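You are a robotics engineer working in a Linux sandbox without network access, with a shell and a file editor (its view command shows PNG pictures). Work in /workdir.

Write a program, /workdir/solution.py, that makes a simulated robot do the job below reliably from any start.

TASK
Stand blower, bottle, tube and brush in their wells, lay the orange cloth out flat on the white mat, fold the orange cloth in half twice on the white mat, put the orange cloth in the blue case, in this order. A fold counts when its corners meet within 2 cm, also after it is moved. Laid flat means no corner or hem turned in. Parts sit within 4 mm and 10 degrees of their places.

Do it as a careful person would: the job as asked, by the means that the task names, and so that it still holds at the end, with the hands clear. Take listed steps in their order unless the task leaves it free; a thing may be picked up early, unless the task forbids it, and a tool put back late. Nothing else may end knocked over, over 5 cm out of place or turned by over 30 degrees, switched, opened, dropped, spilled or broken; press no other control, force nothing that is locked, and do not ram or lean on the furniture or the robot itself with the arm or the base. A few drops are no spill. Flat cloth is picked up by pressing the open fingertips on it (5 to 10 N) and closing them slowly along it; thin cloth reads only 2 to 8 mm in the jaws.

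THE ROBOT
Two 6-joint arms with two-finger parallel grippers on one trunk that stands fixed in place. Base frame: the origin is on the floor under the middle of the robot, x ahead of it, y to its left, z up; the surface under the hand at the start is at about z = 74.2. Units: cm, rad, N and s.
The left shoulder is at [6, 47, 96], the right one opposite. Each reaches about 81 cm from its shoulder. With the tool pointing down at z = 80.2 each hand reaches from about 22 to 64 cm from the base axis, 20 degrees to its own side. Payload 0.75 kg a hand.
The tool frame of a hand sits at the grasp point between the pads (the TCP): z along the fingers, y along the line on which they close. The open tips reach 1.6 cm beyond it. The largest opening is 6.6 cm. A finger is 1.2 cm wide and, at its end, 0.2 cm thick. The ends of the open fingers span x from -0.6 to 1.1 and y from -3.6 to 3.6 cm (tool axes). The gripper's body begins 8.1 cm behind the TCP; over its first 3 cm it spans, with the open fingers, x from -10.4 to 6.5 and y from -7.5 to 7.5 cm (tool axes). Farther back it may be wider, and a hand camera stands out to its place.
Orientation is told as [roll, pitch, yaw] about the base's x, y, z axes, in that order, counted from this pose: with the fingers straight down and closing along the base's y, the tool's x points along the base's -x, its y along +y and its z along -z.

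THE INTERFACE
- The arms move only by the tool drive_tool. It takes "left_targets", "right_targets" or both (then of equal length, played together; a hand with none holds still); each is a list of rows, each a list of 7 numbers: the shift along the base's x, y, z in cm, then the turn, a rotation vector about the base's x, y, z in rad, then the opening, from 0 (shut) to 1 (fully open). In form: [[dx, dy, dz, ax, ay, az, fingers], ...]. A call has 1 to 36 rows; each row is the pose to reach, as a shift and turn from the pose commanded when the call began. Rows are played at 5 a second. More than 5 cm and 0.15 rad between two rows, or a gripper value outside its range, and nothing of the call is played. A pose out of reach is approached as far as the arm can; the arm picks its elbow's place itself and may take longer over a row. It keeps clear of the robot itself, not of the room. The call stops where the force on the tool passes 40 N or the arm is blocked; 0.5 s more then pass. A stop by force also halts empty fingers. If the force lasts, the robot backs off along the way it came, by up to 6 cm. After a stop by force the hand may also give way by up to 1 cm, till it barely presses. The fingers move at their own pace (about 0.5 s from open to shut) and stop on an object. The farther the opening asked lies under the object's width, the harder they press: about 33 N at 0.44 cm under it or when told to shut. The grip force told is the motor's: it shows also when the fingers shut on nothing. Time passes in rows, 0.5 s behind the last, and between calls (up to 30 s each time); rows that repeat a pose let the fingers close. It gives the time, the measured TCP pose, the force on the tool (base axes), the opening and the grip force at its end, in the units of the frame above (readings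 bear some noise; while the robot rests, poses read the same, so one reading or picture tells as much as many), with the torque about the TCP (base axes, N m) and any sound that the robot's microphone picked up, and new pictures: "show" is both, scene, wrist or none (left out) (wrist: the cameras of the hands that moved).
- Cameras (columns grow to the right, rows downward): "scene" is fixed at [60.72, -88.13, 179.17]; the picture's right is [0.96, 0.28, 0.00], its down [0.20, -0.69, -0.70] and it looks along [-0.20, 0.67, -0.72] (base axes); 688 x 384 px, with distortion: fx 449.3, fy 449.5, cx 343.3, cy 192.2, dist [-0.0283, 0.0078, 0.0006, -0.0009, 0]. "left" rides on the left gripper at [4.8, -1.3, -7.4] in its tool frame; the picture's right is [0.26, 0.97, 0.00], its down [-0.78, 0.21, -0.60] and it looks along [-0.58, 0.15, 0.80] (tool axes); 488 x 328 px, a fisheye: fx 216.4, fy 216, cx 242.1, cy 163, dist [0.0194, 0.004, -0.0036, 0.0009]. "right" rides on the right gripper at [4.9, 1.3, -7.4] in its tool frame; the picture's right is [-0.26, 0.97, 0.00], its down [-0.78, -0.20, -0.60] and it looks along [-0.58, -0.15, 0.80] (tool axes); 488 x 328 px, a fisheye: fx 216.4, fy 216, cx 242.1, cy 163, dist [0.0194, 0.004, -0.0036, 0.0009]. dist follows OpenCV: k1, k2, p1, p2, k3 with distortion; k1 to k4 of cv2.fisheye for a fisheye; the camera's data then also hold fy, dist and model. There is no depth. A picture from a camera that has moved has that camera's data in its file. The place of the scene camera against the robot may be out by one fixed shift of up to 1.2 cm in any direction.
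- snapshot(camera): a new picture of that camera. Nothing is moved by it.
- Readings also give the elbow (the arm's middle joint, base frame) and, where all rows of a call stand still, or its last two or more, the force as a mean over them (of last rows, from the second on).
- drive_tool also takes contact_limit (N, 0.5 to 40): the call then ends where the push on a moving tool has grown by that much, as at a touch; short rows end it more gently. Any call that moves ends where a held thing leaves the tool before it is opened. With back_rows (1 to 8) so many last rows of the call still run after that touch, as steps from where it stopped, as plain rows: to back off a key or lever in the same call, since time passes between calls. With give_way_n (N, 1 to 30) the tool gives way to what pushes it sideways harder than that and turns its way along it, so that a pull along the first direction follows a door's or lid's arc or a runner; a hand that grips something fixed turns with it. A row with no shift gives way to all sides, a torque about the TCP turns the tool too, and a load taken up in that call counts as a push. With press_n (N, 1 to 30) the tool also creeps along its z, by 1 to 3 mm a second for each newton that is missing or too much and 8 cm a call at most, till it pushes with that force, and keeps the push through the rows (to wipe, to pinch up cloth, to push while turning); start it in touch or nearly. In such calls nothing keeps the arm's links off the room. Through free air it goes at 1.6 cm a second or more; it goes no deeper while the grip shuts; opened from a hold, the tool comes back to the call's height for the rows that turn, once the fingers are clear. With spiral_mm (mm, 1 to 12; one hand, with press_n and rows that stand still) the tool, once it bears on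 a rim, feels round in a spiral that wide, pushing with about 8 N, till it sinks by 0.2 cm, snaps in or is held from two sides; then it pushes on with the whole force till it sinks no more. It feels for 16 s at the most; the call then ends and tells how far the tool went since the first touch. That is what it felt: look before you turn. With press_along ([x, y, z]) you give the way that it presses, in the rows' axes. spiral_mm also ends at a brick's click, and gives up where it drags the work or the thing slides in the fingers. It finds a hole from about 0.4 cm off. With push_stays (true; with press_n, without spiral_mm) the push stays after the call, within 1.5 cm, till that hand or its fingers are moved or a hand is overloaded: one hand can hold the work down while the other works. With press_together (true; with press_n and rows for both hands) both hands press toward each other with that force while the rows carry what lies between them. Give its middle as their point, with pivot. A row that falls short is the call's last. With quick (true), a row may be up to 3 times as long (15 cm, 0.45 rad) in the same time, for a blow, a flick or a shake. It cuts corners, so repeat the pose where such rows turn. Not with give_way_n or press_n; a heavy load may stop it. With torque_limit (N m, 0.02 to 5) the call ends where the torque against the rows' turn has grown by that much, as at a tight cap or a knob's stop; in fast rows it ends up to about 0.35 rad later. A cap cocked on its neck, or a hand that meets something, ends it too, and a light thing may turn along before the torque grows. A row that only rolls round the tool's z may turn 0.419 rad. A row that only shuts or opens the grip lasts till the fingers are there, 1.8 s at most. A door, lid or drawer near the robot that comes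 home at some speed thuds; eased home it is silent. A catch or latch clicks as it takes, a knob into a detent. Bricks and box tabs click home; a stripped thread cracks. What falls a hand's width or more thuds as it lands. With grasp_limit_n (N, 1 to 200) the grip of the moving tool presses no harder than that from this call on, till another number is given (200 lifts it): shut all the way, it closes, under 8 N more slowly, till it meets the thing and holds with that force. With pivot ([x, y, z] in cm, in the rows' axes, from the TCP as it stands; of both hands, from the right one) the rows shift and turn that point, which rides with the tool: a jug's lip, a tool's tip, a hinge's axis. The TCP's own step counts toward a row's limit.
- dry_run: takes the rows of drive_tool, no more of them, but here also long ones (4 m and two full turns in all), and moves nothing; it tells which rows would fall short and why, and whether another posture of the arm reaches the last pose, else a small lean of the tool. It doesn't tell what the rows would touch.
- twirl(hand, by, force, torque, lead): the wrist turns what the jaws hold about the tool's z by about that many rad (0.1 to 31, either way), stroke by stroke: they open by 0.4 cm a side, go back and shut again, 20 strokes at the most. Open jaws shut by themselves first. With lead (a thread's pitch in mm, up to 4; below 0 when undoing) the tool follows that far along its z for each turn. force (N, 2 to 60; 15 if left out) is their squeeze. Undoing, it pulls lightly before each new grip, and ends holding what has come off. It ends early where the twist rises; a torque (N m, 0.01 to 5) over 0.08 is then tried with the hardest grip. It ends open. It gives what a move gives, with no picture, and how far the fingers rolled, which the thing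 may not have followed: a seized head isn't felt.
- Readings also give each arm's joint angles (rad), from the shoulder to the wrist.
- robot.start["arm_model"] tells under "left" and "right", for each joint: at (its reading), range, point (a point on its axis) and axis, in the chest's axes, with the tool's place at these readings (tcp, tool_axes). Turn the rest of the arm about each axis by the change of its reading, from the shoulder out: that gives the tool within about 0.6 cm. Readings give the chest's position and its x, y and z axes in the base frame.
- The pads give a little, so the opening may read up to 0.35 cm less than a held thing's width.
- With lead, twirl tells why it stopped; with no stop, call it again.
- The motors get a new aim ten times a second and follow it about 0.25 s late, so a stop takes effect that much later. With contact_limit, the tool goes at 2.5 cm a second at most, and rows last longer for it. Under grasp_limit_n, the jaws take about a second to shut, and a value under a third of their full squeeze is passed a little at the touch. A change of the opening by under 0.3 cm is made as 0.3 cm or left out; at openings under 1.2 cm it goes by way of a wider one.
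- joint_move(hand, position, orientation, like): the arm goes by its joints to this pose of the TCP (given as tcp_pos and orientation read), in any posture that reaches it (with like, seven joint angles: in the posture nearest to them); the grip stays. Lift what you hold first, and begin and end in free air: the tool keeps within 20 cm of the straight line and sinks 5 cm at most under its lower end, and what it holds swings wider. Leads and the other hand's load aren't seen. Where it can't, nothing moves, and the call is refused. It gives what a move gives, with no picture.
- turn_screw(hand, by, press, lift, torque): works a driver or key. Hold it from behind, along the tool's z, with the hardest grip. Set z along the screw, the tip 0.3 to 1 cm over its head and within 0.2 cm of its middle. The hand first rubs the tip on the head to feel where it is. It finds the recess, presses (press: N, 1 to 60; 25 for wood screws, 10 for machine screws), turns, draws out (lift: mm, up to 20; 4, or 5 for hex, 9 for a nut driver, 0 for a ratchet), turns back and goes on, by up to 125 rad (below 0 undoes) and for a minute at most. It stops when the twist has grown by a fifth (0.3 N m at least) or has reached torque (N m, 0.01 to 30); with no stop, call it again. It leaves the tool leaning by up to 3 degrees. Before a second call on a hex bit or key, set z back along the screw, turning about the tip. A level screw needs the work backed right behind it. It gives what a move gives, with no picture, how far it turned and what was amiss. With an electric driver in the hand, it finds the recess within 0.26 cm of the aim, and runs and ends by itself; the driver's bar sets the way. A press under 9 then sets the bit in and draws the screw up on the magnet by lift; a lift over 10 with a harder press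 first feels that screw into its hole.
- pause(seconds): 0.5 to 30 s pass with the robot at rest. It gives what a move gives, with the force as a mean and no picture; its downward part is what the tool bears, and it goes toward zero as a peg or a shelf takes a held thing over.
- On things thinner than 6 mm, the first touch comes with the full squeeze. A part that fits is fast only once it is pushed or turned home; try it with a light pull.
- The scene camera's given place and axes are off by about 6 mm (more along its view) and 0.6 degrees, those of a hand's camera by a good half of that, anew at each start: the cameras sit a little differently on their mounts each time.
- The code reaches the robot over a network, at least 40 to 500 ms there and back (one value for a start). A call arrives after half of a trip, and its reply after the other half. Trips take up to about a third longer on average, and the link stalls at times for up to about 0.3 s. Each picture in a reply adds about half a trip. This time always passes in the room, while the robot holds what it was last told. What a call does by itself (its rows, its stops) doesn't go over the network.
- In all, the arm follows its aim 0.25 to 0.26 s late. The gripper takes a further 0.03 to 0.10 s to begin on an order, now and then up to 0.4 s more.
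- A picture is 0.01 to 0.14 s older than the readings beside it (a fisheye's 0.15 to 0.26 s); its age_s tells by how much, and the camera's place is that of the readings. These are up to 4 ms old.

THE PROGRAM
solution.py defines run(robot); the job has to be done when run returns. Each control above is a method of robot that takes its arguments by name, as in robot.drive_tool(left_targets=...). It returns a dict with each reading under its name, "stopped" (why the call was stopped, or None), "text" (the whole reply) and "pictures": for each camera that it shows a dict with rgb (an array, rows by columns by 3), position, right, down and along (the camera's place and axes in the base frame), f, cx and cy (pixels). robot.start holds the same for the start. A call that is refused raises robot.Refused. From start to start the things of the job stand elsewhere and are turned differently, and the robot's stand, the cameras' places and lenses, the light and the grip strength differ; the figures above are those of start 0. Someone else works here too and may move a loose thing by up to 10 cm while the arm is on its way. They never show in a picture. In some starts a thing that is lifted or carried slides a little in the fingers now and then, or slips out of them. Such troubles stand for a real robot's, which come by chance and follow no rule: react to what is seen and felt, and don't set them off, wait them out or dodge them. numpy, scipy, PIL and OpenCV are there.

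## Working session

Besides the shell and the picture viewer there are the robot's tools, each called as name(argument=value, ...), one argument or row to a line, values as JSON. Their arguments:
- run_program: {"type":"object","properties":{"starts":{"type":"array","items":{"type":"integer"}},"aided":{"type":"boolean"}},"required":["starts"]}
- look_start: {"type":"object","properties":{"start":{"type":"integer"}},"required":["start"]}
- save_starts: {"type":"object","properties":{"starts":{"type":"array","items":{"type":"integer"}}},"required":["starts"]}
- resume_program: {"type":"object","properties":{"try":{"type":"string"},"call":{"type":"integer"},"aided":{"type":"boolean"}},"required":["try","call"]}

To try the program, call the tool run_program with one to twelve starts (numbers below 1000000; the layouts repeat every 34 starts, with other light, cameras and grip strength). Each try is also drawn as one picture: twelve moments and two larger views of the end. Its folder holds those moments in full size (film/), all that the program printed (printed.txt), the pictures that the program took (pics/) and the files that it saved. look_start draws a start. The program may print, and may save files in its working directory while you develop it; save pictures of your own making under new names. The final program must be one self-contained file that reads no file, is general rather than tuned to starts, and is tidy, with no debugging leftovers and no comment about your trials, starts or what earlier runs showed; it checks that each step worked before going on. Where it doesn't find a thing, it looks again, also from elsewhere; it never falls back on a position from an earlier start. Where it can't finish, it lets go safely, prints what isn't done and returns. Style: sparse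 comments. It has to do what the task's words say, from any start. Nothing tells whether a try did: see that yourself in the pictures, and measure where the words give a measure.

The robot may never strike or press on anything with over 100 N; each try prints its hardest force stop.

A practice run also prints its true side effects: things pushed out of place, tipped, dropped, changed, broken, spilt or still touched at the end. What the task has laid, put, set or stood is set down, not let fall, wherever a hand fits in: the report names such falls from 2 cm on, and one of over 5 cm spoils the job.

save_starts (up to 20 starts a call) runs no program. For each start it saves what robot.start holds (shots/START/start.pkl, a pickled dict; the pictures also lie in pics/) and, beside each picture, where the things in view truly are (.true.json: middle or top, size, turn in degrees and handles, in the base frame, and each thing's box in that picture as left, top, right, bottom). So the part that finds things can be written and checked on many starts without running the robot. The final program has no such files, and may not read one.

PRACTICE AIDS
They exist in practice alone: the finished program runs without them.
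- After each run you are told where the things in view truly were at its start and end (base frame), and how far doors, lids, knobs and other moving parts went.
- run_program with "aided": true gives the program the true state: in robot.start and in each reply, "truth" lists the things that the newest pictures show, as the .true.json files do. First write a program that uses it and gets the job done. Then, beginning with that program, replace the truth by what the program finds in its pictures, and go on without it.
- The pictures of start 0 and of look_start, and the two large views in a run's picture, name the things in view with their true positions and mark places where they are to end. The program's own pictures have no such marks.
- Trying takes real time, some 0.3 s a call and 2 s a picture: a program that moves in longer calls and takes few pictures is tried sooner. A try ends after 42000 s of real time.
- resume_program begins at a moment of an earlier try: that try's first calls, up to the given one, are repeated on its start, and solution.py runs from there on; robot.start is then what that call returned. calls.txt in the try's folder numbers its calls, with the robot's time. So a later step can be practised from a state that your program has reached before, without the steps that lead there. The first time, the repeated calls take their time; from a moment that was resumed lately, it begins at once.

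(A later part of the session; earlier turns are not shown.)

resume_program(
  try="209_start87",
  call=393,
  aided=true,
)

```text
start 87: the program ran to its end; ended at 661 s after 29 calls; force stops 0; side effects: none; picture: runs/222_start87/film.png
truly, at the start (base frame, cm): black air blower middle [51.4, 39.2, 79.4], turned -174.0 degrees; white spray bottle middle [42.5, 44.8, 79.1], turned 87.0 degrees; yellow swab tube middle [43.1, 33.6, 78.2], turned -69.0 degrees; red keyboard brush middle [61.8, 29.5, 78.6], turned -78.0 degrees; orange cloth middle [31.5, 41.8, 76.1], its own corners [[27.1, 40.1, 74.1], [35.9, 37.2, 74.1], [32.4, 35.3, 82.7], [29.9, 56.0, 74.3]], 22% lying open; white mat top [43.5, 6.0, 74.2], turned -90.0 degrees; blue case top [37.0, -27.5, 74.4], turned -90.0 degrees; blue case middle [40.2, -27.5, 75.5], turned -90.0 degrees
truly, at the end (base frame, cm): black air blower middle [51.6, -19.5, 79.8], turned 100.0 degrees; white spray bottle middle [51.5, -25.9, 79.5], turned 16.0 degrees; yellow swab tube middle [51.6, -31.3, 78.6], turned -112.0 degrees; red keyboard brush middle [51.6, -36.1, 79.0], turned -122.0 degrees; orange cloth middle [46.0, 3.7, 74.6], its own corners [[52.8, 11.2, 74.3], [52.8, 11.1, 74.5], [53.7, 8.9, 74.6], [52.9, 9.8, 74.9]], 27% lying open; white mat top [43.5, 6.0, 74.2], turned -90.0 degrees; blue case top [37.0, -27.5, 74.4], turned -90.0 degrees; blue case middle [40.2, -27.5, 75.5], turned -90.0 degrees
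```

resume_program(
  try="209_start87",
  call=393,
  aided=true,
)

```text
start 87: the program ran to its end; ended at 652 s after 19 calls; force stops 0; side effects: none; picture: runs/223_start87/film.png
truly, at the start (base frame, cm): black air blower middle [51.4, 39.2, 79.4], turned -174.0 degrees; white spray bottle middle [42.5, 44.8, 79.1], turned 87.0 degrees; yellow swab tube middle [43.1, 33.6, 78.2], turned -69.0 degrees; red keyboard brush middle [61.8, 29.5, 78.6], turned -78.0 degrees; orange cloth middle [31.5, 41.8, 76.1], its own corners [[27.1, 40.1, 74.1], [35.9, 37.2, 74.1], [32.4, 35.3, 82.7], [29.9, 56.0, 74.3]], 22% lying open; white mat top [43.5, 6.0, 74.2], turned -90.0 degrees; blue case top [37.0, -27.5, 74.4], turned -90.0 degrees; blue case middle [40.2, -27.5, 75.5], turned -90.0 degrees
truly, at the end (base frame, cm): black air blower middle [51.6, -19.5, 79.8], turned 100.0 degrees; white spray bottle middle [51.5, -25.9, 79.5], turned 16.0 degrees; yellow swab tube middle [51.6, -31.3, 78.6], turned -112.0 degrees; red keyboard brush middle [51.6, -36.1, 79.0], turned -122.0 degrees; orange cloth middle [47.0, 4.8, 74.4], its own corners [[62.8, 6.0, 74.3], [62.8, 5.5, 74.4], [35.6, 16.4, 75.2], [35.6, 16.4, 74.5]], 50% lying open; white mat top [43.5, 6.0, 74.2], turned -90.0 degrees; blue case top [37.0, -27.5, 74.4], turned -90.0 degrees; blue case middle [40.2, -27.5, 75.5], turned -90.0 degrees
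FAILED Lost('the cloth has slipped')
```

```bash
cd /workdir; G='VARIANT|TRY|FOLDED|sides|STOP|NEAR|FAILED|  in ' S=.8 ./show.sh 220 221 222 223
```

```text
== runs/220_start87
SEEN 0 VARIANT {}
  in       0:(18.2 2.1 0.1) 1:(18.4 1.8 0.2) 2:(-11.2 2.4 1.4) 3:(-11.3 1.8 0.2) max 29.7 [5.47, 0.19] R (-9.2 -9.7 3.7) L (-6.9 -9.0 1.9)
TRY held [ 0.28  0.14 -3.24  0.12 -0.26 -2.92] 0.54 10.46
  FOLDED   0:(10.1 5.6 0.1) 1:(10.3 5.3 0.2) 2:(10.8 5.2 0.3) 3:(9.8 4.8 0.7) max 1.1 [3.5, 3.47] R (11.9 -7.1 7.2) L (11.2 3.6 8.0)
  sides [14.88 14.52 14.7  14.58] [0.37 0.31 0.18 0.29] 0.12 214.62
== runs/221_start87
SEEN 0 VARIANT {'err': [0.5, -0.5]}
  in       0:(18.1 2.1 0.1) 1:(18.2 1.8 0.2) 2:(-11.5 1.3 1.0) 3:(-11.5 1.3 0.2) max 29.7 [5.47, 0.26] R (-8.6 -10.4 3.6) L (-6.2 -9.4 2.0)
TRY held [ 0.05  0.22 -3.74 -0.08 -0.08 -3.55] 0.37 10.13
  FOLDED   0:(10.1 5.6 0.1) 1:(10.3 5.3 0.2) 2:(11.3 5.6 0.2) 3:(10.8 5.6 0.8) max 1.2 [3.49, 3.45] R (12.3 -6.9 7.1) L (11.4 3.6 7.8)
  sides [14.73 14.35 15.18 14.53] [0.41 0.02 0.37 0.53] 0.14 215.27
== runs/222_start87
SEEN 0 VARIANT {'err': [-0.5, 0.5]}
  in       0:(17.6 2.0 0.1) 1:(17.8 1.7 0.2) 2:(-11.9 1.4 1.0) 3:(-11.8 1.6 0.2) max 29.7 [5.47, 0.15] R (-9.5 -9.4 3.6) L (-7.2 -8.3 2.0)
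TRY held [-1.13  0.07 -2.56 -0.54 -0.22 -2.54] 0.66 10.07
  FOLDED   0:(9.3 5.2 0.1) 1:(9.3 5.1 0.3) 2:(10.2 2.9 0.4) 3:(9.4 3.8 0.7) max 2.5 [3.49, 3.54] R (11.7 -7.2 7.8) L (10.6 3.4 7.9)
  sides [15.04 15.58 14.68 14.25] [0.25 1.22 0.53 0.45] 0.89 218.87
== runs/223_start87
SEEN 0 VARIANT {'err': [-0.5, -0.4]}
STOP 9 stopped in row 6 (right hand): the held thing left the tool; the commanded pose is now the measured one
NEAR arms 0.43 body efold go move
  in       0:(18.3 2.2 0.1) 1:(18.5 1.8 0.2) 2:(-10.9 3.0 1.0) 3:(-10.9 3.0 0.3) max 29.4 [5.47, 0.0] R (-9.6 -10.3 1.8) L (-6.9 -9.0 2.5)
TRY held [ 7.62  7.77 -1.89  7.96  7.77 -1.28] 0.7 10.83
FAILED 651.7 try: body(c)
```

View /workdir/v/a.png

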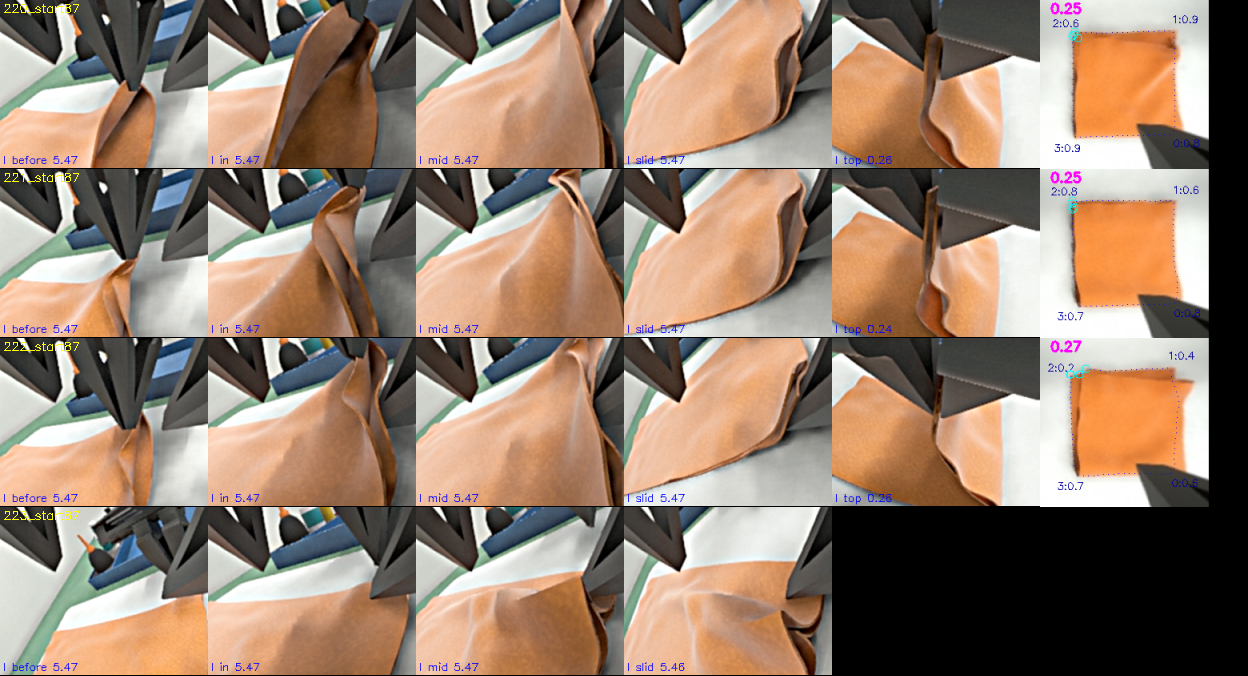

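```bash
cd /workdir; python3 - <<'E'
s=open('e81.py').read()
s=s.replace("flap=2.3","flap=2.6").replace("y0=.4","y0=.8,x0=.5,look=5.5").replace("stop=2.0","stop=1.8").replace("deep=2.2","deep=2.5").replace("d0=2.6","d0=3.0").replace("F[L]-1.8*fa","F[L]-2.2*fa").replace("short=3.9","short=4.1")
s=s.replace("rp=lambda z,y=0: R.hand(P+z*UP+y*across,","rp=lambda z,y=0: R.hand(P+z*UP+y*across+y/y0*x0*way,")
s=s.replace("""    c.go(L,U(ins+gate+4.5,(deep+d0)/2,z,k=.7),step=.8); near(c,'mid',L)
    c.move({R:[rp(down)],L:[U(width-stop,deep,z)]},step=.6); near(c,'slid',L)
""","""    c.go(L,U(ins+gate+4,2.5,z,k=.7),step=.8)
    c.move({R:[rp(down)],L:[U(width-look,2.2,z)]},step=.6,rest=2); wide(c,'mid',L); tell(c,'mid')
    K=corner_near(c,L,nl,unit(across-way),4); log('  in seen',c.mat.local(K)); width=(K-nr)@across; deep+=(K-nr)@way
    c.go(L,U(width-stop,deep,z),step=.6); near(c,'slid',L)
""")
open('e81.py','w').write(s)
E
./build.sh e81.py; echo '[{},{"err":[0.5,-0.5]},{"err":[-0.5,0.5]}]' > queue.json
```

```text
(no output)
```

resume_program(
  try="209_start87",
  call=393,
  aided=true,
)

```text
start 87: the program ran to its end; ended at 664 s after 31 calls; force stops 0; side effects: none; picture: runs/224_start87/film.png
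truly, at the start (base frame, cm): black air blower middle [51.4, 39.2, 79.4], turned -174.0 degrees; white spray bottle middle [42.5, 44.8, 79.1], turned 87.0 degrees; yellow swab tube middle [43.1, 33.6, 78.2], turned -69.0 degrees; red keyboard brush middle [61.8, 29.5, 78.6], turned -78.0 degrees; orange cloth middle [31.5, 41.8, 76.1], its own corners [[27.1, 40.1, 74.1], [35.9, 37.2, 74.1], [32.4, 35.3, 82.7], [29.9, 56.0, 74.3]], 22% lying open; white mat top [43.5, 6.0, 74.2], turned -90.0 degrees; blue case top [37.0, -27.5, 74.4], turned -90.0 degrees; blue case middle [40.2, -27.5, 75.5], turned -90.0 degrees
truly, at the end (base frame, cm): black air blower middle [51.6, -19.5, 79.8], turned 100.0 degrees; white spray bottle middle [51.5, -25.9, 79.5], turned 16.0 degrees; yellow swab tube middle [51.6, -31.3, 78.6], turned -112.0 degrees; red keyboard brush middle [51.6, -36.1, 79.0], turned -122.0 degrees; orange cloth middle [47.4, 4.1, 74.7], its own corners [[54.0, 11.2, 74.3], [53.9, 11.2, 74.5], [55.9, 9.3, 74.3], [54.4, 10.5, 74.9]], 27% lying open; white mat top [43.5, 6.0, 74.2], turned -90.0 degrees; blue case top [37.0, -27.5, 74.4], turned -90.0 degrees; blue case middle [40.2, -27.5, 75.5], turned -90.0 degrees
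```

resume_program(
  try="209_start87",
  call=393,
  aided=true,
)

```text
start 87: the program ran to its end; ended at 664 s after 31 calls; force stops 0; side effects: none; picture: runs/225_start87/film.png
truly, at the start (base frame, cm): black air blower middle [51.4, 39.2, 79.4], turned -174.0 degrees; white spray bottle middle [42.5, 44.8, 79.1], turned 87.0 degrees; yellow swab tube middle [43.1, 33.6, 78.2], turned -69.0 degrees; red keyboard brush middle [61.8, 29.5, 78.6], turned -78.0 degrees; orange cloth middle [31.5, 41.8, 76.1], its own corners [[27.1, 40.1, 74.1], [35.9, 37.2, 74.1], [32.4, 35.3, 82.7], [29.9, 56.0, 74.3]], 22% lying open; white mat top [43.5, 6.0, 74.2], turned -90.0 degrees; blue case top [37.0, -27.5, 74.4], turned -90.0 degrees; blue case middle [40.2, -27.5, 75.5], turned -90.0 degrees
truly, at the end (base frame, cm): black air blower middle [51.6, -19.5, 79.8], turned 100.0 degrees; white spray bottle middle [51.5, -25.9, 79.5], turned 16.0 degrees; yellow swab tube middle [51.6, -31.3, 78.6], turned -112.0 degrees; red keyboard brush middle [51.6, -36.1, 79.0], turned -122.0 degrees; orange cloth middle [47.1, 4.9, 74.7], its own corners [[52.6, 12.5, 74.3], [52.5, 12.4, 74.5], [55.1, 11.7, 74.3], [53.9, 11.2, 74.7]], 27% lying open; white mat top [43.5, 6.0, 74.2], turned -90.0 degrees; blue case top [37.0, -27.5, 74.4], turned -90.0 degrees; blue case middle [40.2, -27.5, 75.5], turned -90.0 degrees
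```

resume_program(
  try="209_start87",
  call=393,
  aided=true,
)

```text
start 87: the program ran to its end; ended at 664 s after 31 calls; force stops 0; side effects: none; picture: runs/226_start87/film.png
truly, at the start (base frame, cm): black air blower middle [51.4, 39.2, 79.4], turned -174.0 degrees; white spray bottle middle [42.5, 44.8, 79.1], turned 87.0 degrees; yellow swab tube middle [43.1, 33.6, 78.2], turned -69.0 degrees; red keyboard brush middle [61.8, 29.5, 78.6], turned -78.0 degrees; orange cloth middle [31.5, 41.8, 76.1], its own corners [[27.1, 40.1, 74.1], [35.9, 37.2, 74.1], [32.4, 35.3, 82.7], [29.9, 56.0, 74.3]], 22% lying open; white mat top [43.5, 6.0, 74.2], turned -90.0 degrees; blue case top [37.0, -27.5, 74.4], turned -90.0 degrees; blue case middle [40.2, -27.5, 75.5], turned -90.0 degrees
truly, at the end (base frame, cm): black air blower middle [51.6, -19.5, 79.8], turned 100.0 degrees; white spray bottle middle [51.5, -25.9, 79.5], turned 16.0 degrees; yellow swab tube middle [51.6, -31.3, 78.6], turned -112.0 degrees; red keyboard brush middle [51.6, -36.1, 79.0], turned -122.0 degrees; orange cloth middle [48.1, 4.3, 74.6], its own corners [[53.3, 11.8, 74.3], [53.6, 11.5, 74.5], [56.3, 10.9, 74.3], [56.1, 10.6, 74.5]], 26% lying open; white mat top [43.5, 6.0, 74.2], turned -90.0 degrees; blue case top [37.0, -27.5, 74.4], turned -90.0 degrees; blue case middle [40.2, -27.5, 75.5], turned -90.0 degrees
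```

```bash
cd /workdir; G='VARIANT|TRY|FOLDED|sides|STOP|NEAR|FAILED|  in seen|  mid' S=.8 ./show.sh 224 225 226
```

```text
== runs/224_start87
SEEN 0 VARIANT {}
NEAR arms 0.37 body efold go move
  mid      0:(18.1 2.1 0.1) 1:(18.3 1.8 0.2) 2:(-10.4 2.1 2.8) 3:(-10.4 3.1 1.5) max 28.8 [5.47, 0.15] R (-9.1 -9.4 2.5) L (-6.9 -2.9 2.1)
  in seen [-10.01   2.88]
TRY held [-0.86  0.19 -4.    0.27 -0.2  -3.81] 1.21 10.54
  FOLDED   0:(10.5 5.2 0.1) 1:(10.4 5.2 0.3) 2:(12.4 3.3 0.1) 3:(10.9 4.5 0.7) max 2.8 [3.54, 3.54] R (12.4 -7.8 8.1) L (11.3 2.8 7.7)
  sides [14.45 14.77 15.97 14.34] [0.43 0.27 1.83 0.41] 0.54 216.9
== runs/225_start87
SEEN 0 VARIANT {'err': [0.5, -0.5]}
NEAR arms 0.3 body efold go move
  mid      0:(17.6 1.8 0.1) 1:(17.7 1.6 0.3) 2:(-10.3 0.9 3.5) 3:(-10.7 2.4 2.2) max 28.5 [5.47, 0.26] R (-8.5 -9.7 2.5) L (-6.5 -3.4 2.0)
  in seen [-10.27   2.2 ]
TRY held [-1.43  0.26 -4.32 -0.66 -0.04 -4.16] 0.84 10.1
  FOLDED   0:(9.1 6.5 0.1) 1:(9.0 6.4 0.3) 2:(11.6 5.7 0.1) 3:(10.4 5.2 0.5) max 2.7 [3.54, 3.54] R (11.7 -6.3 7.4) L (10.2 4.1 7.7)
  sides [13.97 14.4  16.52 14.51] [0.47 0.44 1.05 0.59] 0.88 217.32
== runs/226_start87
SEEN 0 VARIANT {'err': [-0.5, 0.5]}
NEAR arms 0.29 body efold go move
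  mid      0:(18.1 2.1 0.1) 1:(18.2 1.8 0.2) 2:(-10.5 1.9 2.6) 3:(-10.8 2.3 1.6) max 29.0 [5.47, 0.15] R (-9.7 -8.9 2.4) L (-7.5 -2.5 2.0)
  in seen [-10.28   2.11]
TRY held [-0.24  0.12 -4.07 -0.02 -0.28 -4.08] 0.46 9.14
  FOLDED   0:(9.8 5.8 0.1) 1:(10.1 5.5 0.3) 2:(12.8 4.9 0.1) 3:(12.6 4.6 0.3) max 3.1 [3.45, 3.54] R (11.9 -6.0 7.7) L (10.8 3.2 7.6)
  sides [14.7  14.86 15.83 14.47] [0.48 0.56 1.02 0.26] 0.52 220.73
```

View /workdir/v/a.png

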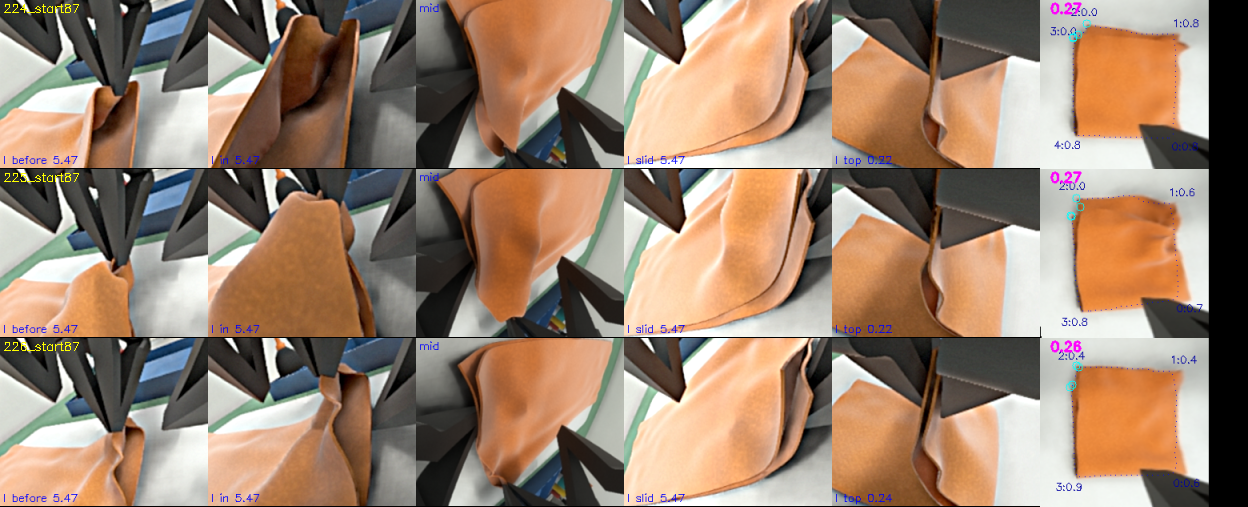

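```bash
cd /workdir; sed -i 's/; deep+=(K-nr)@way//; s/deep=2.5/deep=1.9/; s/d0=3.0/d0=2.8/; s/stop=1.8/stop=1.7/; s/U(ins+gate+4,2.5,z,k=.7)/U(ins+gate+4,2.3,z,k=.7)/; s/U(width-look,2.2,z)/U(width-look,deep,z)/; s/x0=.5/x0=.3/; s/F\[L\]-2.2\*fa/F[L]-1.8*fa/; s/short=4.1/short=3.7/' e81.py; ./build.sh e81.py; echo '[{},{"err":[0.4,-0.4]},{"err":[-0.4,0.4]}]' > queue.json
```

```text
(no output)
```

resume_program(
  try="209_start87",
  call=393,
  aided=true,
)

```text
start 87: the program ran to its end; ended at 664 s after 31 calls; force stops 0; side effects: none; picture: runs/227_start87/film.png
truly, at the start (base frame, cm): black air blower middle [51.4, 39.2, 79.4], turned -174.0 degrees; white spray bottle middle [42.5, 44.8, 79.1], turned 87.0 degrees; yellow swab tube middle [43.1, 33.6, 78.2], turned -69.0 degrees; red keyboard brush middle [61.8, 29.5, 78.6], turned -78.0 degrees; orange cloth middle [31.5, 41.8, 76.1], its own corners [[27.1, 40.1, 74.1], [35.9, 37.2, 74.1], [32.4, 35.3, 82.7], [29.9, 56.0, 74.3]], 22% lying open; white mat top [43.5, 6.0, 74.2], turned -90.0 degrees; blue case top [37.0, -27.5, 74.4], turned -90.0 degrees; blue case middle [40.2, -27.5, 75.5], turned -90.0 degrees
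truly, at the end (base frame, cm): black air blower middle [51.6, -19.5, 79.8], turned 100.0 degrees; white spray bottle middle [51.5, -25.9, 79.5], turned 16.0 degrees; yellow swab tube middle [51.6, -31.3, 78.6], turned -112.0 degrees; red keyboard brush middle [51.6, -36.1, 79.0], turned -122.0 degrees; orange cloth middle [47.5, 4.3, 74.6], its own corners [[54.4, 11.4, 74.3], [54.0, 11.6, 74.4], [55.4, 10.2, 74.4], [53.9, 11.4, 74.9]], 25% lying open; white mat top [43.5, 6.0, 74.2], turned -90.0 degrees; blue case top [37.0, -27.5, 74.4], turned -90.0 degrees; blue case middle [40.2, -27.5, 75.5], turned -90.0 degrees
```

resume_program(
  try="209_start87",
  call=393,
  aided=true,
)

```text
start 87: the program ran to its end; ended at 664 s after 31 calls; force stops 0; side effects: none; picture: runs/228_start87/film.png
truly, at the start (base frame, cm): black air blower middle [51.4, 39.2, 79.4], turned -174.0 degrees; white spray bottle middle [42.5, 44.8, 79.1], turned 87.0 degrees; yellow swab tube middle [43.1, 33.6, 78.2], turned -69.0 degrees; red keyboard brush middle [61.8, 29.5, 78.6], turned -78.0 degrees; orange cloth middle [31.5, 41.8, 76.1], its own corners [[27.1, 40.1, 74.1], [35.9, 37.2, 74.1], [32.4, 35.3, 82.7], [29.9, 56.0, 74.3]], 22% lying open; white mat top [43.5, 6.0, 74.2], turned -90.0 degrees; blue case top [37.0, -27.5, 74.4], turned -90.0 degrees; blue case middle [40.2, -27.5, 75.5], turned -90.0 degrees
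truly, at the end (base frame, cm): black air blower middle [51.6, -19.5, 79.8], turned 100.0 degrees; white spray bottle middle [51.5, -25.9, 79.5], turned 16.0 degrees; yellow swab tube middle [51.6, -31.3, 78.6], turned -112.0 degrees; red keyboard brush middle [51.6, -36.1, 79.0], turned -122.0 degrees; orange cloth middle [47.7, 4.4, 74.6], its own corners [[53.9, 11.6, 74.3], [54.1, 11.3, 74.4], [55.0, 11.7, 74.4], [54.6, 11.2, 74.9]], 26% lying open; white mat top [43.5, 6.0, 74.2], turned -90.0 degrees; blue case top [37.0, -27.5, 74.4], turned -90.0 degrees; blue case middle [40.2, -27.5, 75.5], turned -90.0 degrees
```

resume_program(
  try="209_start87",
  call=393,
  aided=true,
)

```text
start 87: the program ran to its end; ended at 664 s after 31 calls; force stops 0; side effects: none; picture: runs/229_start87/film.png
truly, at the start (base frame, cm): black air blower middle [51.4, 39.2, 79.4], turned -174.0 degrees; white spray bottle middle [42.5, 44.8, 79.1], turned 87.0 degrees; yellow swab tube middle [43.1, 33.6, 78.2], turned -69.0 degrees; red keyboard brush middle [61.8, 29.5, 78.6], turned -78.0 degrees; orange cloth middle [31.5, 41.8, 76.1], its own corners [[27.1, 40.1, 74.1], [35.9, 37.2, 74.1], [32.4, 35.3, 82.7], [29.9, 56.0, 74.3]], 22% lying open; white mat top [43.5, 6.0, 74.2], turned -90.0 degrees; blue case top [37.0, -27.5, 74.4], turned -90.0 degrees; blue case middle [40.2, -27.5, 75.5], turned -90.0 degrees
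truly, at the end (base frame, cm): black air blower middle [51.6, -19.5, 79.8], turned 100.0 degrees; white spray bottle middle [51.5, -25.9, 79.5], turned 16.0 degrees; yellow swab tube middle [51.6, -31.3, 78.6], turned -112.0 degrees; red keyboard brush middle [51.6, -36.1, 79.0], turned -122.0 degrees; orange cloth middle [47.5, 4.0, 74.6], its own corners [[54.4, 11.0, 74.3], [54.5, 10.8, 74.4], [54.8, 10.5, 74.6], [54.2, 11.0, 75.3]], 26% lying open; white mat top [43.5, 6.0, 74.2], turned -90.0 degrees; blue case top [37.0, -27.5, 74.4], turned -90.0 degrees; blue case middle [40.2, -27.5, 75.5], turned -90.0 degrees
```

```bash
cd /workdir; G='VARIANT|TRY|FOLDED|sides|STOP|FAILED|seen|  mid' S=.8 ./show.sh 227 228 229; sed -n 1,60p src/c_things.py | grep -n "class Case" ; grep -n "class Case" -A45 src/c_things.py
```

```text
== runs/227_start87
SEEN 0 VARIANT {}
  mid      0:(18.1 2.1 0.1) 1:(18.3 1.7 0.2) 2:(-11.0 2.0 2.2) 3:(-10.6 3.2 0.9) max 29.4 [5.47, 0.15] R (-9.2 -9.3 2.6) L (-7.3 -3.0 2.0)
  in seen [-10.42   2.86]
TRY held [-0.26  0.13 -2.7   0.96 -0.27 -2.57] 1.28 10.39
  seen [10.86  5.5 ] [12.54 -8.21]
  FOLDED   0:(10.9 5.4 0.1) 1:(10.5 5.6 0.2) 2:(11.9 4.2 0.2) 3:(10.4 5.4 0.7) max 2.0 [3.52, 3.5] R (13.7 -6.9 8.2) L (12.1 3.6 7.6)
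  sides [14.6  14.89 15.45 14.16] [0.24 0.54 1.17 0.49] 0.32 215.45
== runs/228_start87
SEEN 0 VARIANT {'err': [0.4, -0.4]}
  mid      0:(18.1 2.0 0.1) 1:(18.3 1.7 0.2) 2:(-10.5 2.3 2.3) 3:(-10.7 2.2 1.7) max 29.0 [5.47, 0.22] R (-8.7 -9.8 2.5) L (-6.9 -3.4 2.0)
  in seen [-10.3    2.09]
TRY held [ 0.42  0.22 -3.42  0.12 -0.18 -3.14] 0.57 10.12
  seen [10.65  5.43] [11.86 -8.8 ]
  FOLDED   0:(10.4 5.6 0.1) 1:(10.6 5.3 0.2) 2:(11.5 5.7 0.2) 3:(11.1 5.2 0.7) max 1.1 [3.5, 3.5] R (12.7 -6.7 7.9) L (11.8 3.5 7.7)
  sides [14.7  14.83 15.27 14.34] [0.43 0.27 0.43 0.36] 0.14 217.13
== runs/229_start87
SEEN 0 VARIANT {'err': [-0.4, 0.4]}
  mid      0:(18.1 2.0 0.1) 1:(18.3 1.6 0.2) 2:(-10.6 2.7 2.2) 3:(-10.6 3.4 1.1) max 29.0 [5.47, 0.32] R (-9.4 -8.7 2.5) L (-7.6 -2.6 2.1)
  in seen [-10.34   3.1 ]
TRY held [ 0.27  0.12 -2.37  1.22 -0.28 -2.09] 1.07 10.16
  seen [11.14  4.86] [11.59 -9.35]
  FOLDED   0:(10.9 5.0 0.1) 1:(11.0 4.8 0.2) 2:(11.3 4.5 0.4) 3:(10.7 5.0 1.1) max 1.0 [3.49, 3.49] R (13.0 -7.4 8.4) L (12.0 3.1 7.7)
  sides [14.66 14.66 14.71 14.31] [0.21 0.38 0.32 0.27] 0.19 212.17
141:class Case:
142-    """The case, in axes whose origin is the middle of its big compartment and whose x points to the wells."""
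143-
144-    FLOOR, FOAM, RIM = 74.4, 76.63, 77.0
145-    DEPTH = FOAM - FLOOR
146-    HALF, END = 11.2, 17.7
147-    WELLS = {"blower": (14.6, 8.04, 2.32), "bottle": (14.6, 1.86, 1.82), "tube": (14.6, -3.63, 1.33), "brush": (14.6, -8.62, 0.93)}
148-
149-    def __init__(self, x, y, yaw, rise=0.0):
150-        self.place, self.yaw = np.array([x, y, yaw, rise]), yaw
151-        self.centre, self.R = np.array([x, y, rise]), rot(UP * yaw)
152-
153-    def point(self, x, y, z):
154-        return self.centre + self.R @ np.array([x, y, z], float)
155-
156-    def local(self, points):
157-        return (np.asarray(points) - self.centre) @ self.R
158-
159-    def well(self, item):
160-        return self.point(*self.WELLS[item.name][:2], self.FLOOR)
161-
162-    def gap(self, points):
163-        """How far points lie outside the case, seen from above."""
164-        x, y, _ = np.moveaxis(self.local(points), -1, 0)
165-        return np.maximum(np.maximum(-x, np.abs(y)) - self.HALF, x - self.END) - 0.3
166-
167-    def spheres(self):
168-        """Balls along the tops of the walls."""
169-        along, across = np.arange(-self.HALF, self.END, 0.8), np.arange(-self.HALF, self.HALF, 0.8)
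170-        walls = [(x, y) for x in along for y in (-self.HALF, self.HALF)] + [(x, y) for y in across for x in (-self.HALF, self.HALF, self.END)]
171-        return np.array([[*self.point(x, y, self.RIM - 0.3), 0.3] for x, y in walls])
172-
173-    @classmethod
174-    def guess(cls, view, mat):
175-        grid = Grid(mat.point(0, -25), (36, 42), 0.4)
176-        like = np.nan_to_num(likeness(grid.draw(view, view.colours(), cls.FOAM))).astype(np.float32)
177-        blue, dark, table = like[..., BLUE], like[..., BLACK], like[..., GREEN] + like[..., WHITE]
178-        offsets = at_height(Grid((0, 0), 24, 0.4).xy, 0)
179-        best = (120.0, None)
180-        for yaw in mat.yaw + np.radians(np.arange(-45, 46, 2.5)):
181-            trial = cls(0, 0, yaw)
182-            gap, strip = trial.gap(offsets), trial.local(offsets)[..., 0] > cls.HALF
183-            masks = (gap < 0) & ~strip, (gap < 0) & strip, (gap > 0) & (gap < 3)
184-            score = 0.16 * sum(cv2.filter2D(seen, -1, mask.astype(np.float32), borderType=cv2.BORDER_CONSTANT)
185-                               for seen, mask in zip((blue - table, 0.7 * dark - table, 0.5 * table - 0.4 * blue), masks))
186-            if score.max() > best[0]:
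```

```bash
cd /workdir; cat > e82.py <<'E'
def stow(c,o,flap=3.,at=7.,press=5,slope=.06,high=8,low=1.0,sweep=3.5,gap=1.2):
    L,R=c.arms; nr,fr,fl,nl=corners_of(o); across=unit(nl-nr); way=np.cross(across,UP); B=bearing(way); w=flap+gap
    g=Grip(nr+at*across+(flap-w/2)*way,B,w,w/2*way,slope=slope); assert c.can_take(R,g)
    c.wary=False; c.hover({R:g}); c.pinch({R:g},press,200); tell(c,'pinch'); near(c,'pinch',R)
    P=at_height(R.tip,MAT_Z); K=c.case; X,Y=K.R.T[:2]; x0,y0=K.local(P)[:2]; log('  from',x0,y0)
    c.draw({R:[(P+3*UP,B)]},step=1); tell(c,'up'); wide(c,'up',R)
    pt=lambda x,y,z: K.point(x,y,Case.FLOOR+z)
    c.draw({R:[(pt(x0-5,y0-1,3),B+.3),(pt(-1,y0-5,3),B+.8),(pt(-2,y0-11,4),B+1.3),(pt(-1,15,high),K.yaw+np.pi/2)]},step=1.2); tell(c,'turned'); wide(c,'turned',R)
    c.draw({R:[(pt(0,y,z),K.yaw+np.pi/2) for y,z in ((6,high),(2,5.5))]},step=1.2); tell(c,'over'); wide(c,'over',R)
    c.draw({R:[(pt(0,y,z),K.yaw+np.pi/2) for y,z in ((-2.5,3),(-4.5,low))]},step=1); tell(c,'in'); wide(c,'in',R)
    F=pt(0,-4.5,low); h=Grip(F,K.yaw+np.pi/2,3.)
    c.follow({R:[trail(R,F,h,3*s,-Y) for s in np.linspace(0,1,6)[1:]]},{R:3/6.6},grasp_limit_n=200); tell(c,'open')
    c.follow({R:[trail(R,F-x*Y+.7*min(x,1)*UP,h,3,-Y) for x in np.linspace(0,2.5,5)[1:]]})
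    c.lift_off([R]); tell(c,'STOWED'); c.cloth_at=pt(0,0,0)
    o=c.see_cloth(27); SNAPS.extend([draw_note(NOTES[-1],k,210,12,o) for k in (0,)]); sheet(SNAPS,'sheet.png',6); log('  sides',o.sides(),*o.dents(),o.area,c.in_case(o))
def run(robot):
    e=Exp(robot,'/workdir/runs/116_start87/packed'); V.update(popq()); log('SEEN 0 VARIANT',V)
    def body(c):
        c.outline=o=Outline([c.look(a) for a in c.arms],c.mat.point(4,-3))
        stow(c,o,**V)
    record(e.c,robot,body)
E
./build.sh e82.py; echo '[{},{"flap":3.8},{"flap":2.4}]' > queue.json; tail -2 runs/229_start87/calls.txt
```

```text
423 664.2 s snapshot
424 664.3 s snapshot
```

resume_program(
  try="229_start87",
  call=424,
  aided=true,
)

```text
start 87: the program ran to its end; ended at 713 s after 28 calls; force stops 0; side effects: none; picture: runs/230_start87/film.png
truly, at the start (base frame, cm): black air blower middle [51.4, 39.2, 79.4], turned -174.0 degrees; white spray bottle middle [42.5, 44.8, 79.1], turned 87.0 degrees; yellow swab tube middle [43.1, 33.6, 78.2], turned -69.0 degrees; red keyboard brush middle [61.8, 29.5, 78.6], turned -78.0 degrees; orange cloth middle [31.5, 41.8, 76.1], its own corners [[27.1, 40.1, 74.1], [35.9, 37.2, 74.1], [32.4, 35.3, 82.7], [29.9, 56.0, 74.3]], 22% lying open; white mat top [43.5, 6.0, 74.2], turned -90.0 degrees; blue case top [37.0, -27.5, 74.4], turned -90.0 degrees; blue case middle [40.2, -27.5, 75.5], turned -90.0 degrees
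truly, at the end (base frame, cm): black air blower middle [51.6, -19.5, 79.8], turned 100.0 degrees; white spray bottle middle [51.5, -25.9, 79.5], turned 16.0 degrees; yellow swab tube middle [51.6, -31.3, 78.6], turned -112.0 degrees; red keyboard brush middle [51.6, -36.1, 79.0], turned -122.0 degrees; orange cloth middle [37.8, -26.9, 74.8], its own corners [[33.0, -17.6, 74.5], [33.3, -17.5, 74.6], [33.9, -18.4, 74.8], [33.1, -19.5, 75.1]], 27% lying open; white mat top [43.5, 6.0, 74.2], turned -90.0 degrees; blue case top [37.0, -27.5, 74.4], turned -90.0 degrees; blue case middle [40.2, -27.5, 75.5], turned -90.0 degrees
```

resume_program(
  try="229_start87",
  call=424,
  aided=true,
)

```text
start 87: the program ran to its end; ended at 711 s after 27 calls; force stops 0; side effects: none; picture: runs/231_start87/film.png
truly, at the start (base frame, cm): black air blower middle [51.4, 39.2, 79.4], turned -174.0 degrees; white spray bottle middle [42.5, 44.8, 79.1], turned 87.0 degrees; yellow swab tube middle [43.1, 33.6, 78.2], turned -69.0 degrees; red keyboard brush middle [61.8, 29.5, 78.6], turned -78.0 degrees; orange cloth middle [31.5, 41.8, 76.1], its own corners [[27.1, 40.1, 74.1], [35.9, 37.2, 74.1], [32.4, 35.3, 82.7], [29.9, 56.0, 74.3]], 22% lying open; white mat top [43.5, 6.0, 74.2], turned -90.0 degrees; blue case top [37.0, -27.5, 74.4], turned -90.0 degrees; blue case middle [40.2, -27.5, 75.5], turned -90.0 degrees
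truly, at the end (base frame, cm): black air blower middle [51.6, -19.5, 79.8], turned 100.0 degrees; white spray bottle middle [51.5, -25.9, 79.5], turned 16.0 degrees; yellow swab tube middle [51.6, -31.3, 78.6], turned -112.0 degrees; red keyboard brush middle [51.6, -36.1, 79.0], turned -122.0 degrees; orange cloth middle [36.8, -26.1, 74.8], its own corners [[30.2, -17.7, 74.5], [30.4, -17.5, 74.6], [30.9, -19.1, 74.8], [30.3, -20.8, 75.1]], 28% lying open; white mat top [43.5, 6.0, 74.2], turned -90.0 degrees; blue case top [37.0, -27.5, 74.4], turned -90.0 degrees; blue case middle [40.2, -27.5, 75.5], turned -90.0 degrees
```

resume_program(
  try="229_start87",
  call=424,
  aided=true,
)

```text
start 87: the program ran to its end; ended at 721 s after 33 calls; force stops 0; side effects: none; picture: runs/232_start87/film.png
truly, at the start (base frame, cm): black air blower middle [51.4, 39.2, 79.4], turned -174.0 degrees; white spray bottle middle [42.5, 44.8, 79.1], turned 87.0 degrees; yellow swab tube middle [43.1, 33.6, 78.2], turned -69.0 degrees; red keyboard brush middle [61.8, 29.5, 78.6], turned -78.0 degrees; orange cloth middle [31.5, 41.8, 76.1], its own corners [[27.1, 40.1, 74.1], [35.9, 37.2, 74.1], [32.4, 35.3, 82.7], [29.9, 56.0, 74.3]], 22% lying open; white mat top [43.5, 6.0, 74.2], turned -90.0 degrees; blue case top [37.0, -27.5, 74.4], turned -90.0 degrees; blue case middle [40.2, -27.5, 75.5], turned -90.0 degrees
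truly, at the end (base frame, cm): black air blower middle [51.6, -19.5, 79.8], turned 100.0 degrees; white spray bottle middle [51.5, -25.9, 79.5], turned 16.0 degrees; yellow swab tube middle [51.6, -31.3, 78.6], turned -112.0 degrees; red keyboard brush middle [51.6, -36.1, 79.0], turned -122.0 degrees; orange cloth middle [37.1, -25.1, 74.8], its own corners [[31.1, -16.8, 74.5], [31.4, -16.7, 74.6], [31.9, -16.5, 74.8], [30.4, -19.4, 75.1]], 27% lying open; white mat top [43.5, 6.0, 74.2], turned -90.0 degrees; blue case top [37.0, -27.5, 74.4], turned -90.0 degrees; blue case middle [40.2, -27.5, 75.5], turned -90.0 degrees
```

```bash
cd /workdir; G='VARIANT|pinch  |up  |turned|over|in  |STOWED|sides|STOP|FAILED|NEAR' S=1 ./show.sh 230 231 232
```

```text
== runs/230_start87
SEEN 0 VARIANT {}
  pinch    0:(11.4 4.1 0.1) 1:(11.5 3.8 0.2) 2:(11.8 3.3 0.4) 3:(10.3 3.7 1.0) max 1.7 [6.6, 0.27] R (-1.0 -2.1 0.5) L (-12.9 32.5 28.9)
  up       0:(11.4 4.1 0.1) 1:(11.5 3.8 0.2) 2:(11.8 3.3 0.4) 3:(10.1 3.6 0.9) max 1.8 [6.6, 0.26] R (-0.8 -2.7 1.9) L (-12.9 32.5 28.9)
  turned   0:(-10.2 -8.1 0.1) 1:(-9.9 -8.1 0.2) 2:(-9.3 -8.3 0.4) 3:(-10.3 -9.5 0.6) max 1.6 [6.6, 0.26] R (-7.7 -18.3 8.4) L (-12.9 32.5 28.9)
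  over     0:(-10.0 -22.4 3.0) 1:(-9.6 -22.4 3.6) 2:(-9.2 -22.7 2.9) 3:(-9.9 -22.9 2.0) max 1.7 [6.6, 0.26] R (-6.3 -31.6 6.0) L (-12.9 32.5 28.9)
  in       0:(-10.4 -23.7 0.3) 1:(-10.2 -23.5 0.4) 2:(-9.7 -24.6 0.6) 3:(-10.5 -25.9 0.9) max 2.5 [6.6, 0.26] R (-6.6 -37.9 1.2) L (-12.9 32.5 28.9)
  STOWED   0:(-10.5 -23.6 0.3) 1:(-10.2 -23.5 0.4) 2:(-9.6 -24.4 0.6) 3:(-10.4 -25.5 0.9) max 2.1 [6.6, 3.04] R (-6.4 -42.1 7.7) L (-12.9 32.5 28.9)
  sides [14.62 16.28 16.21 14.87] [0.21 0.39 1.34 0.38] 0.87 236.07 True
== runs/231_start87
SEEN 0 VARIANT {'flap': 3.8}
  pinch    0:(10.9 5.2 0.1) 1:(11.0 5.0 0.2) 2:(11.5 4.7 0.3) 3:(10.6 5.3 0.9) max 1.2 [6.6, 0.82] R (0.1 -1.8 0.5) L (-12.9 32.6 29.0)
  up       0:(10.9 5.4 0.1) 1:(11.0 5.2 0.2) 2:(11.5 4.9 0.3) 3:(10.3 5.3 0.9) max 1.4 [6.6, 0.77] R (0.1 -2.7 1.4) L (-12.9 32.6 29.0)
  turned   0:(-12.8 -8.2 0.1) 1:(-12.6 -8.2 0.2) 2:(-12.4 -9.4 0.4) 3:(-13.0 -10.8 0.6) max 2.7 [6.6, 0.75] R (-7.5 -18.2 8.5) L (-12.9 32.7 28.9)
  over     0:(-13.5 -20.2 2.4) 1:(-13.4 -20.0 2.9) 2:(-12.7 -21.4 3.5) 3:(-13.1 -23.2 3.4) max 3.3 [6.6, 0.75] R (-6.5 -31.5 6.0) L (-12.9 32.7 28.9)
  in       0:(-13.3 -23.7 0.3) 1:(-13.1 -23.5 0.4) 2:(-12.6 -25.1 0.6) 3:(-13.1 -26.8 1.0) max 3.4 [6.6, 0.75] R (-6.6 -37.9 1.2) L (-12.9 32.7 28.9)
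  STOWED   0:(-13.3 -23.7 0.3) 1:(-13.1 -23.5 0.4) 2:(-12.6 -25.1 0.6) 3:(-13.2 -26.8 0.9) max 3.3 [6.6, 2.96] R (-6.5 -41.9 7.6) L (-12.9 32.7 28.9)
  sides [14.95 17.06 15.43 15.86] [0.37 0.61 0.74 0.16] 0.6 246.99 True
== runs/232_start87
SEEN 0 VARIANT {'flap': 2.4}
  pinch    0:(11.5 5.1 0.1) 1:(11.6 4.9 0.2) 2:(12.0 4.5 0.4) 3:(10.3 5.1 1.0) max 1.9 [6.6, 0.29] R (-1.9 -1.9 0.3) L (-12.9 32.6 29.0)
  up       0:(11.5 5.3 0.1) 1:(11.7 5.1 0.2) 2:(12.1 4.7 0.4) 3:(10.2 5.2 0.9) max 2.0 [6.6, 0.24] R (-1.6 -2.6 1.8) L (-12.9 32.6 29.0)
  turned   0:(-11.4 -7.0 0.1) 1:(-11.1 -7.0 0.2) 2:(-10.7 -6.7 0.4) 3:(-12.2 -9.2 0.7) max 2.9 [6.6, 0.24] R (-7.6 -18.3 8.6) L (-12.9 32.6 29.0)
  over     0:(-12.5 -18.8 0.1) 1:(-12.3 -18.6 0.2) 2:(-11.8 -18.4 0.3) 3:(-13.0 -20.3 3.1) max 3.6 [6.6, 0.24] R (-6.4 -31.7 6.1) L (-12.9 32.6 29.0)
  in       0:(-12.4 -22.9 0.3) 1:(-12.1 -22.7 0.4) 2:(-11.6 -22.5 0.6) 3:(-13.1 -25.4 0.9) max 3.3 [6.6, 0.24] R (-6.7 -37.9 1.1) L (-12.9 32.6 29.0)
  STOWED   0:(-12.4 -22.8 0.3) 1:(-12.1 -22.7 0.4) 2:(-11.6 -22.5 0.6) 3:(-13.1 -25.4 0.9) max 3.3 [6.6, 3.04] R (-6.4 -41.9 7.7) L (-12.9 32.6 29.0)
  sides [14.66 15.26 15.14 16.54] [0.46 0.32 0.08 0.71] 0.35 235.48 False
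```

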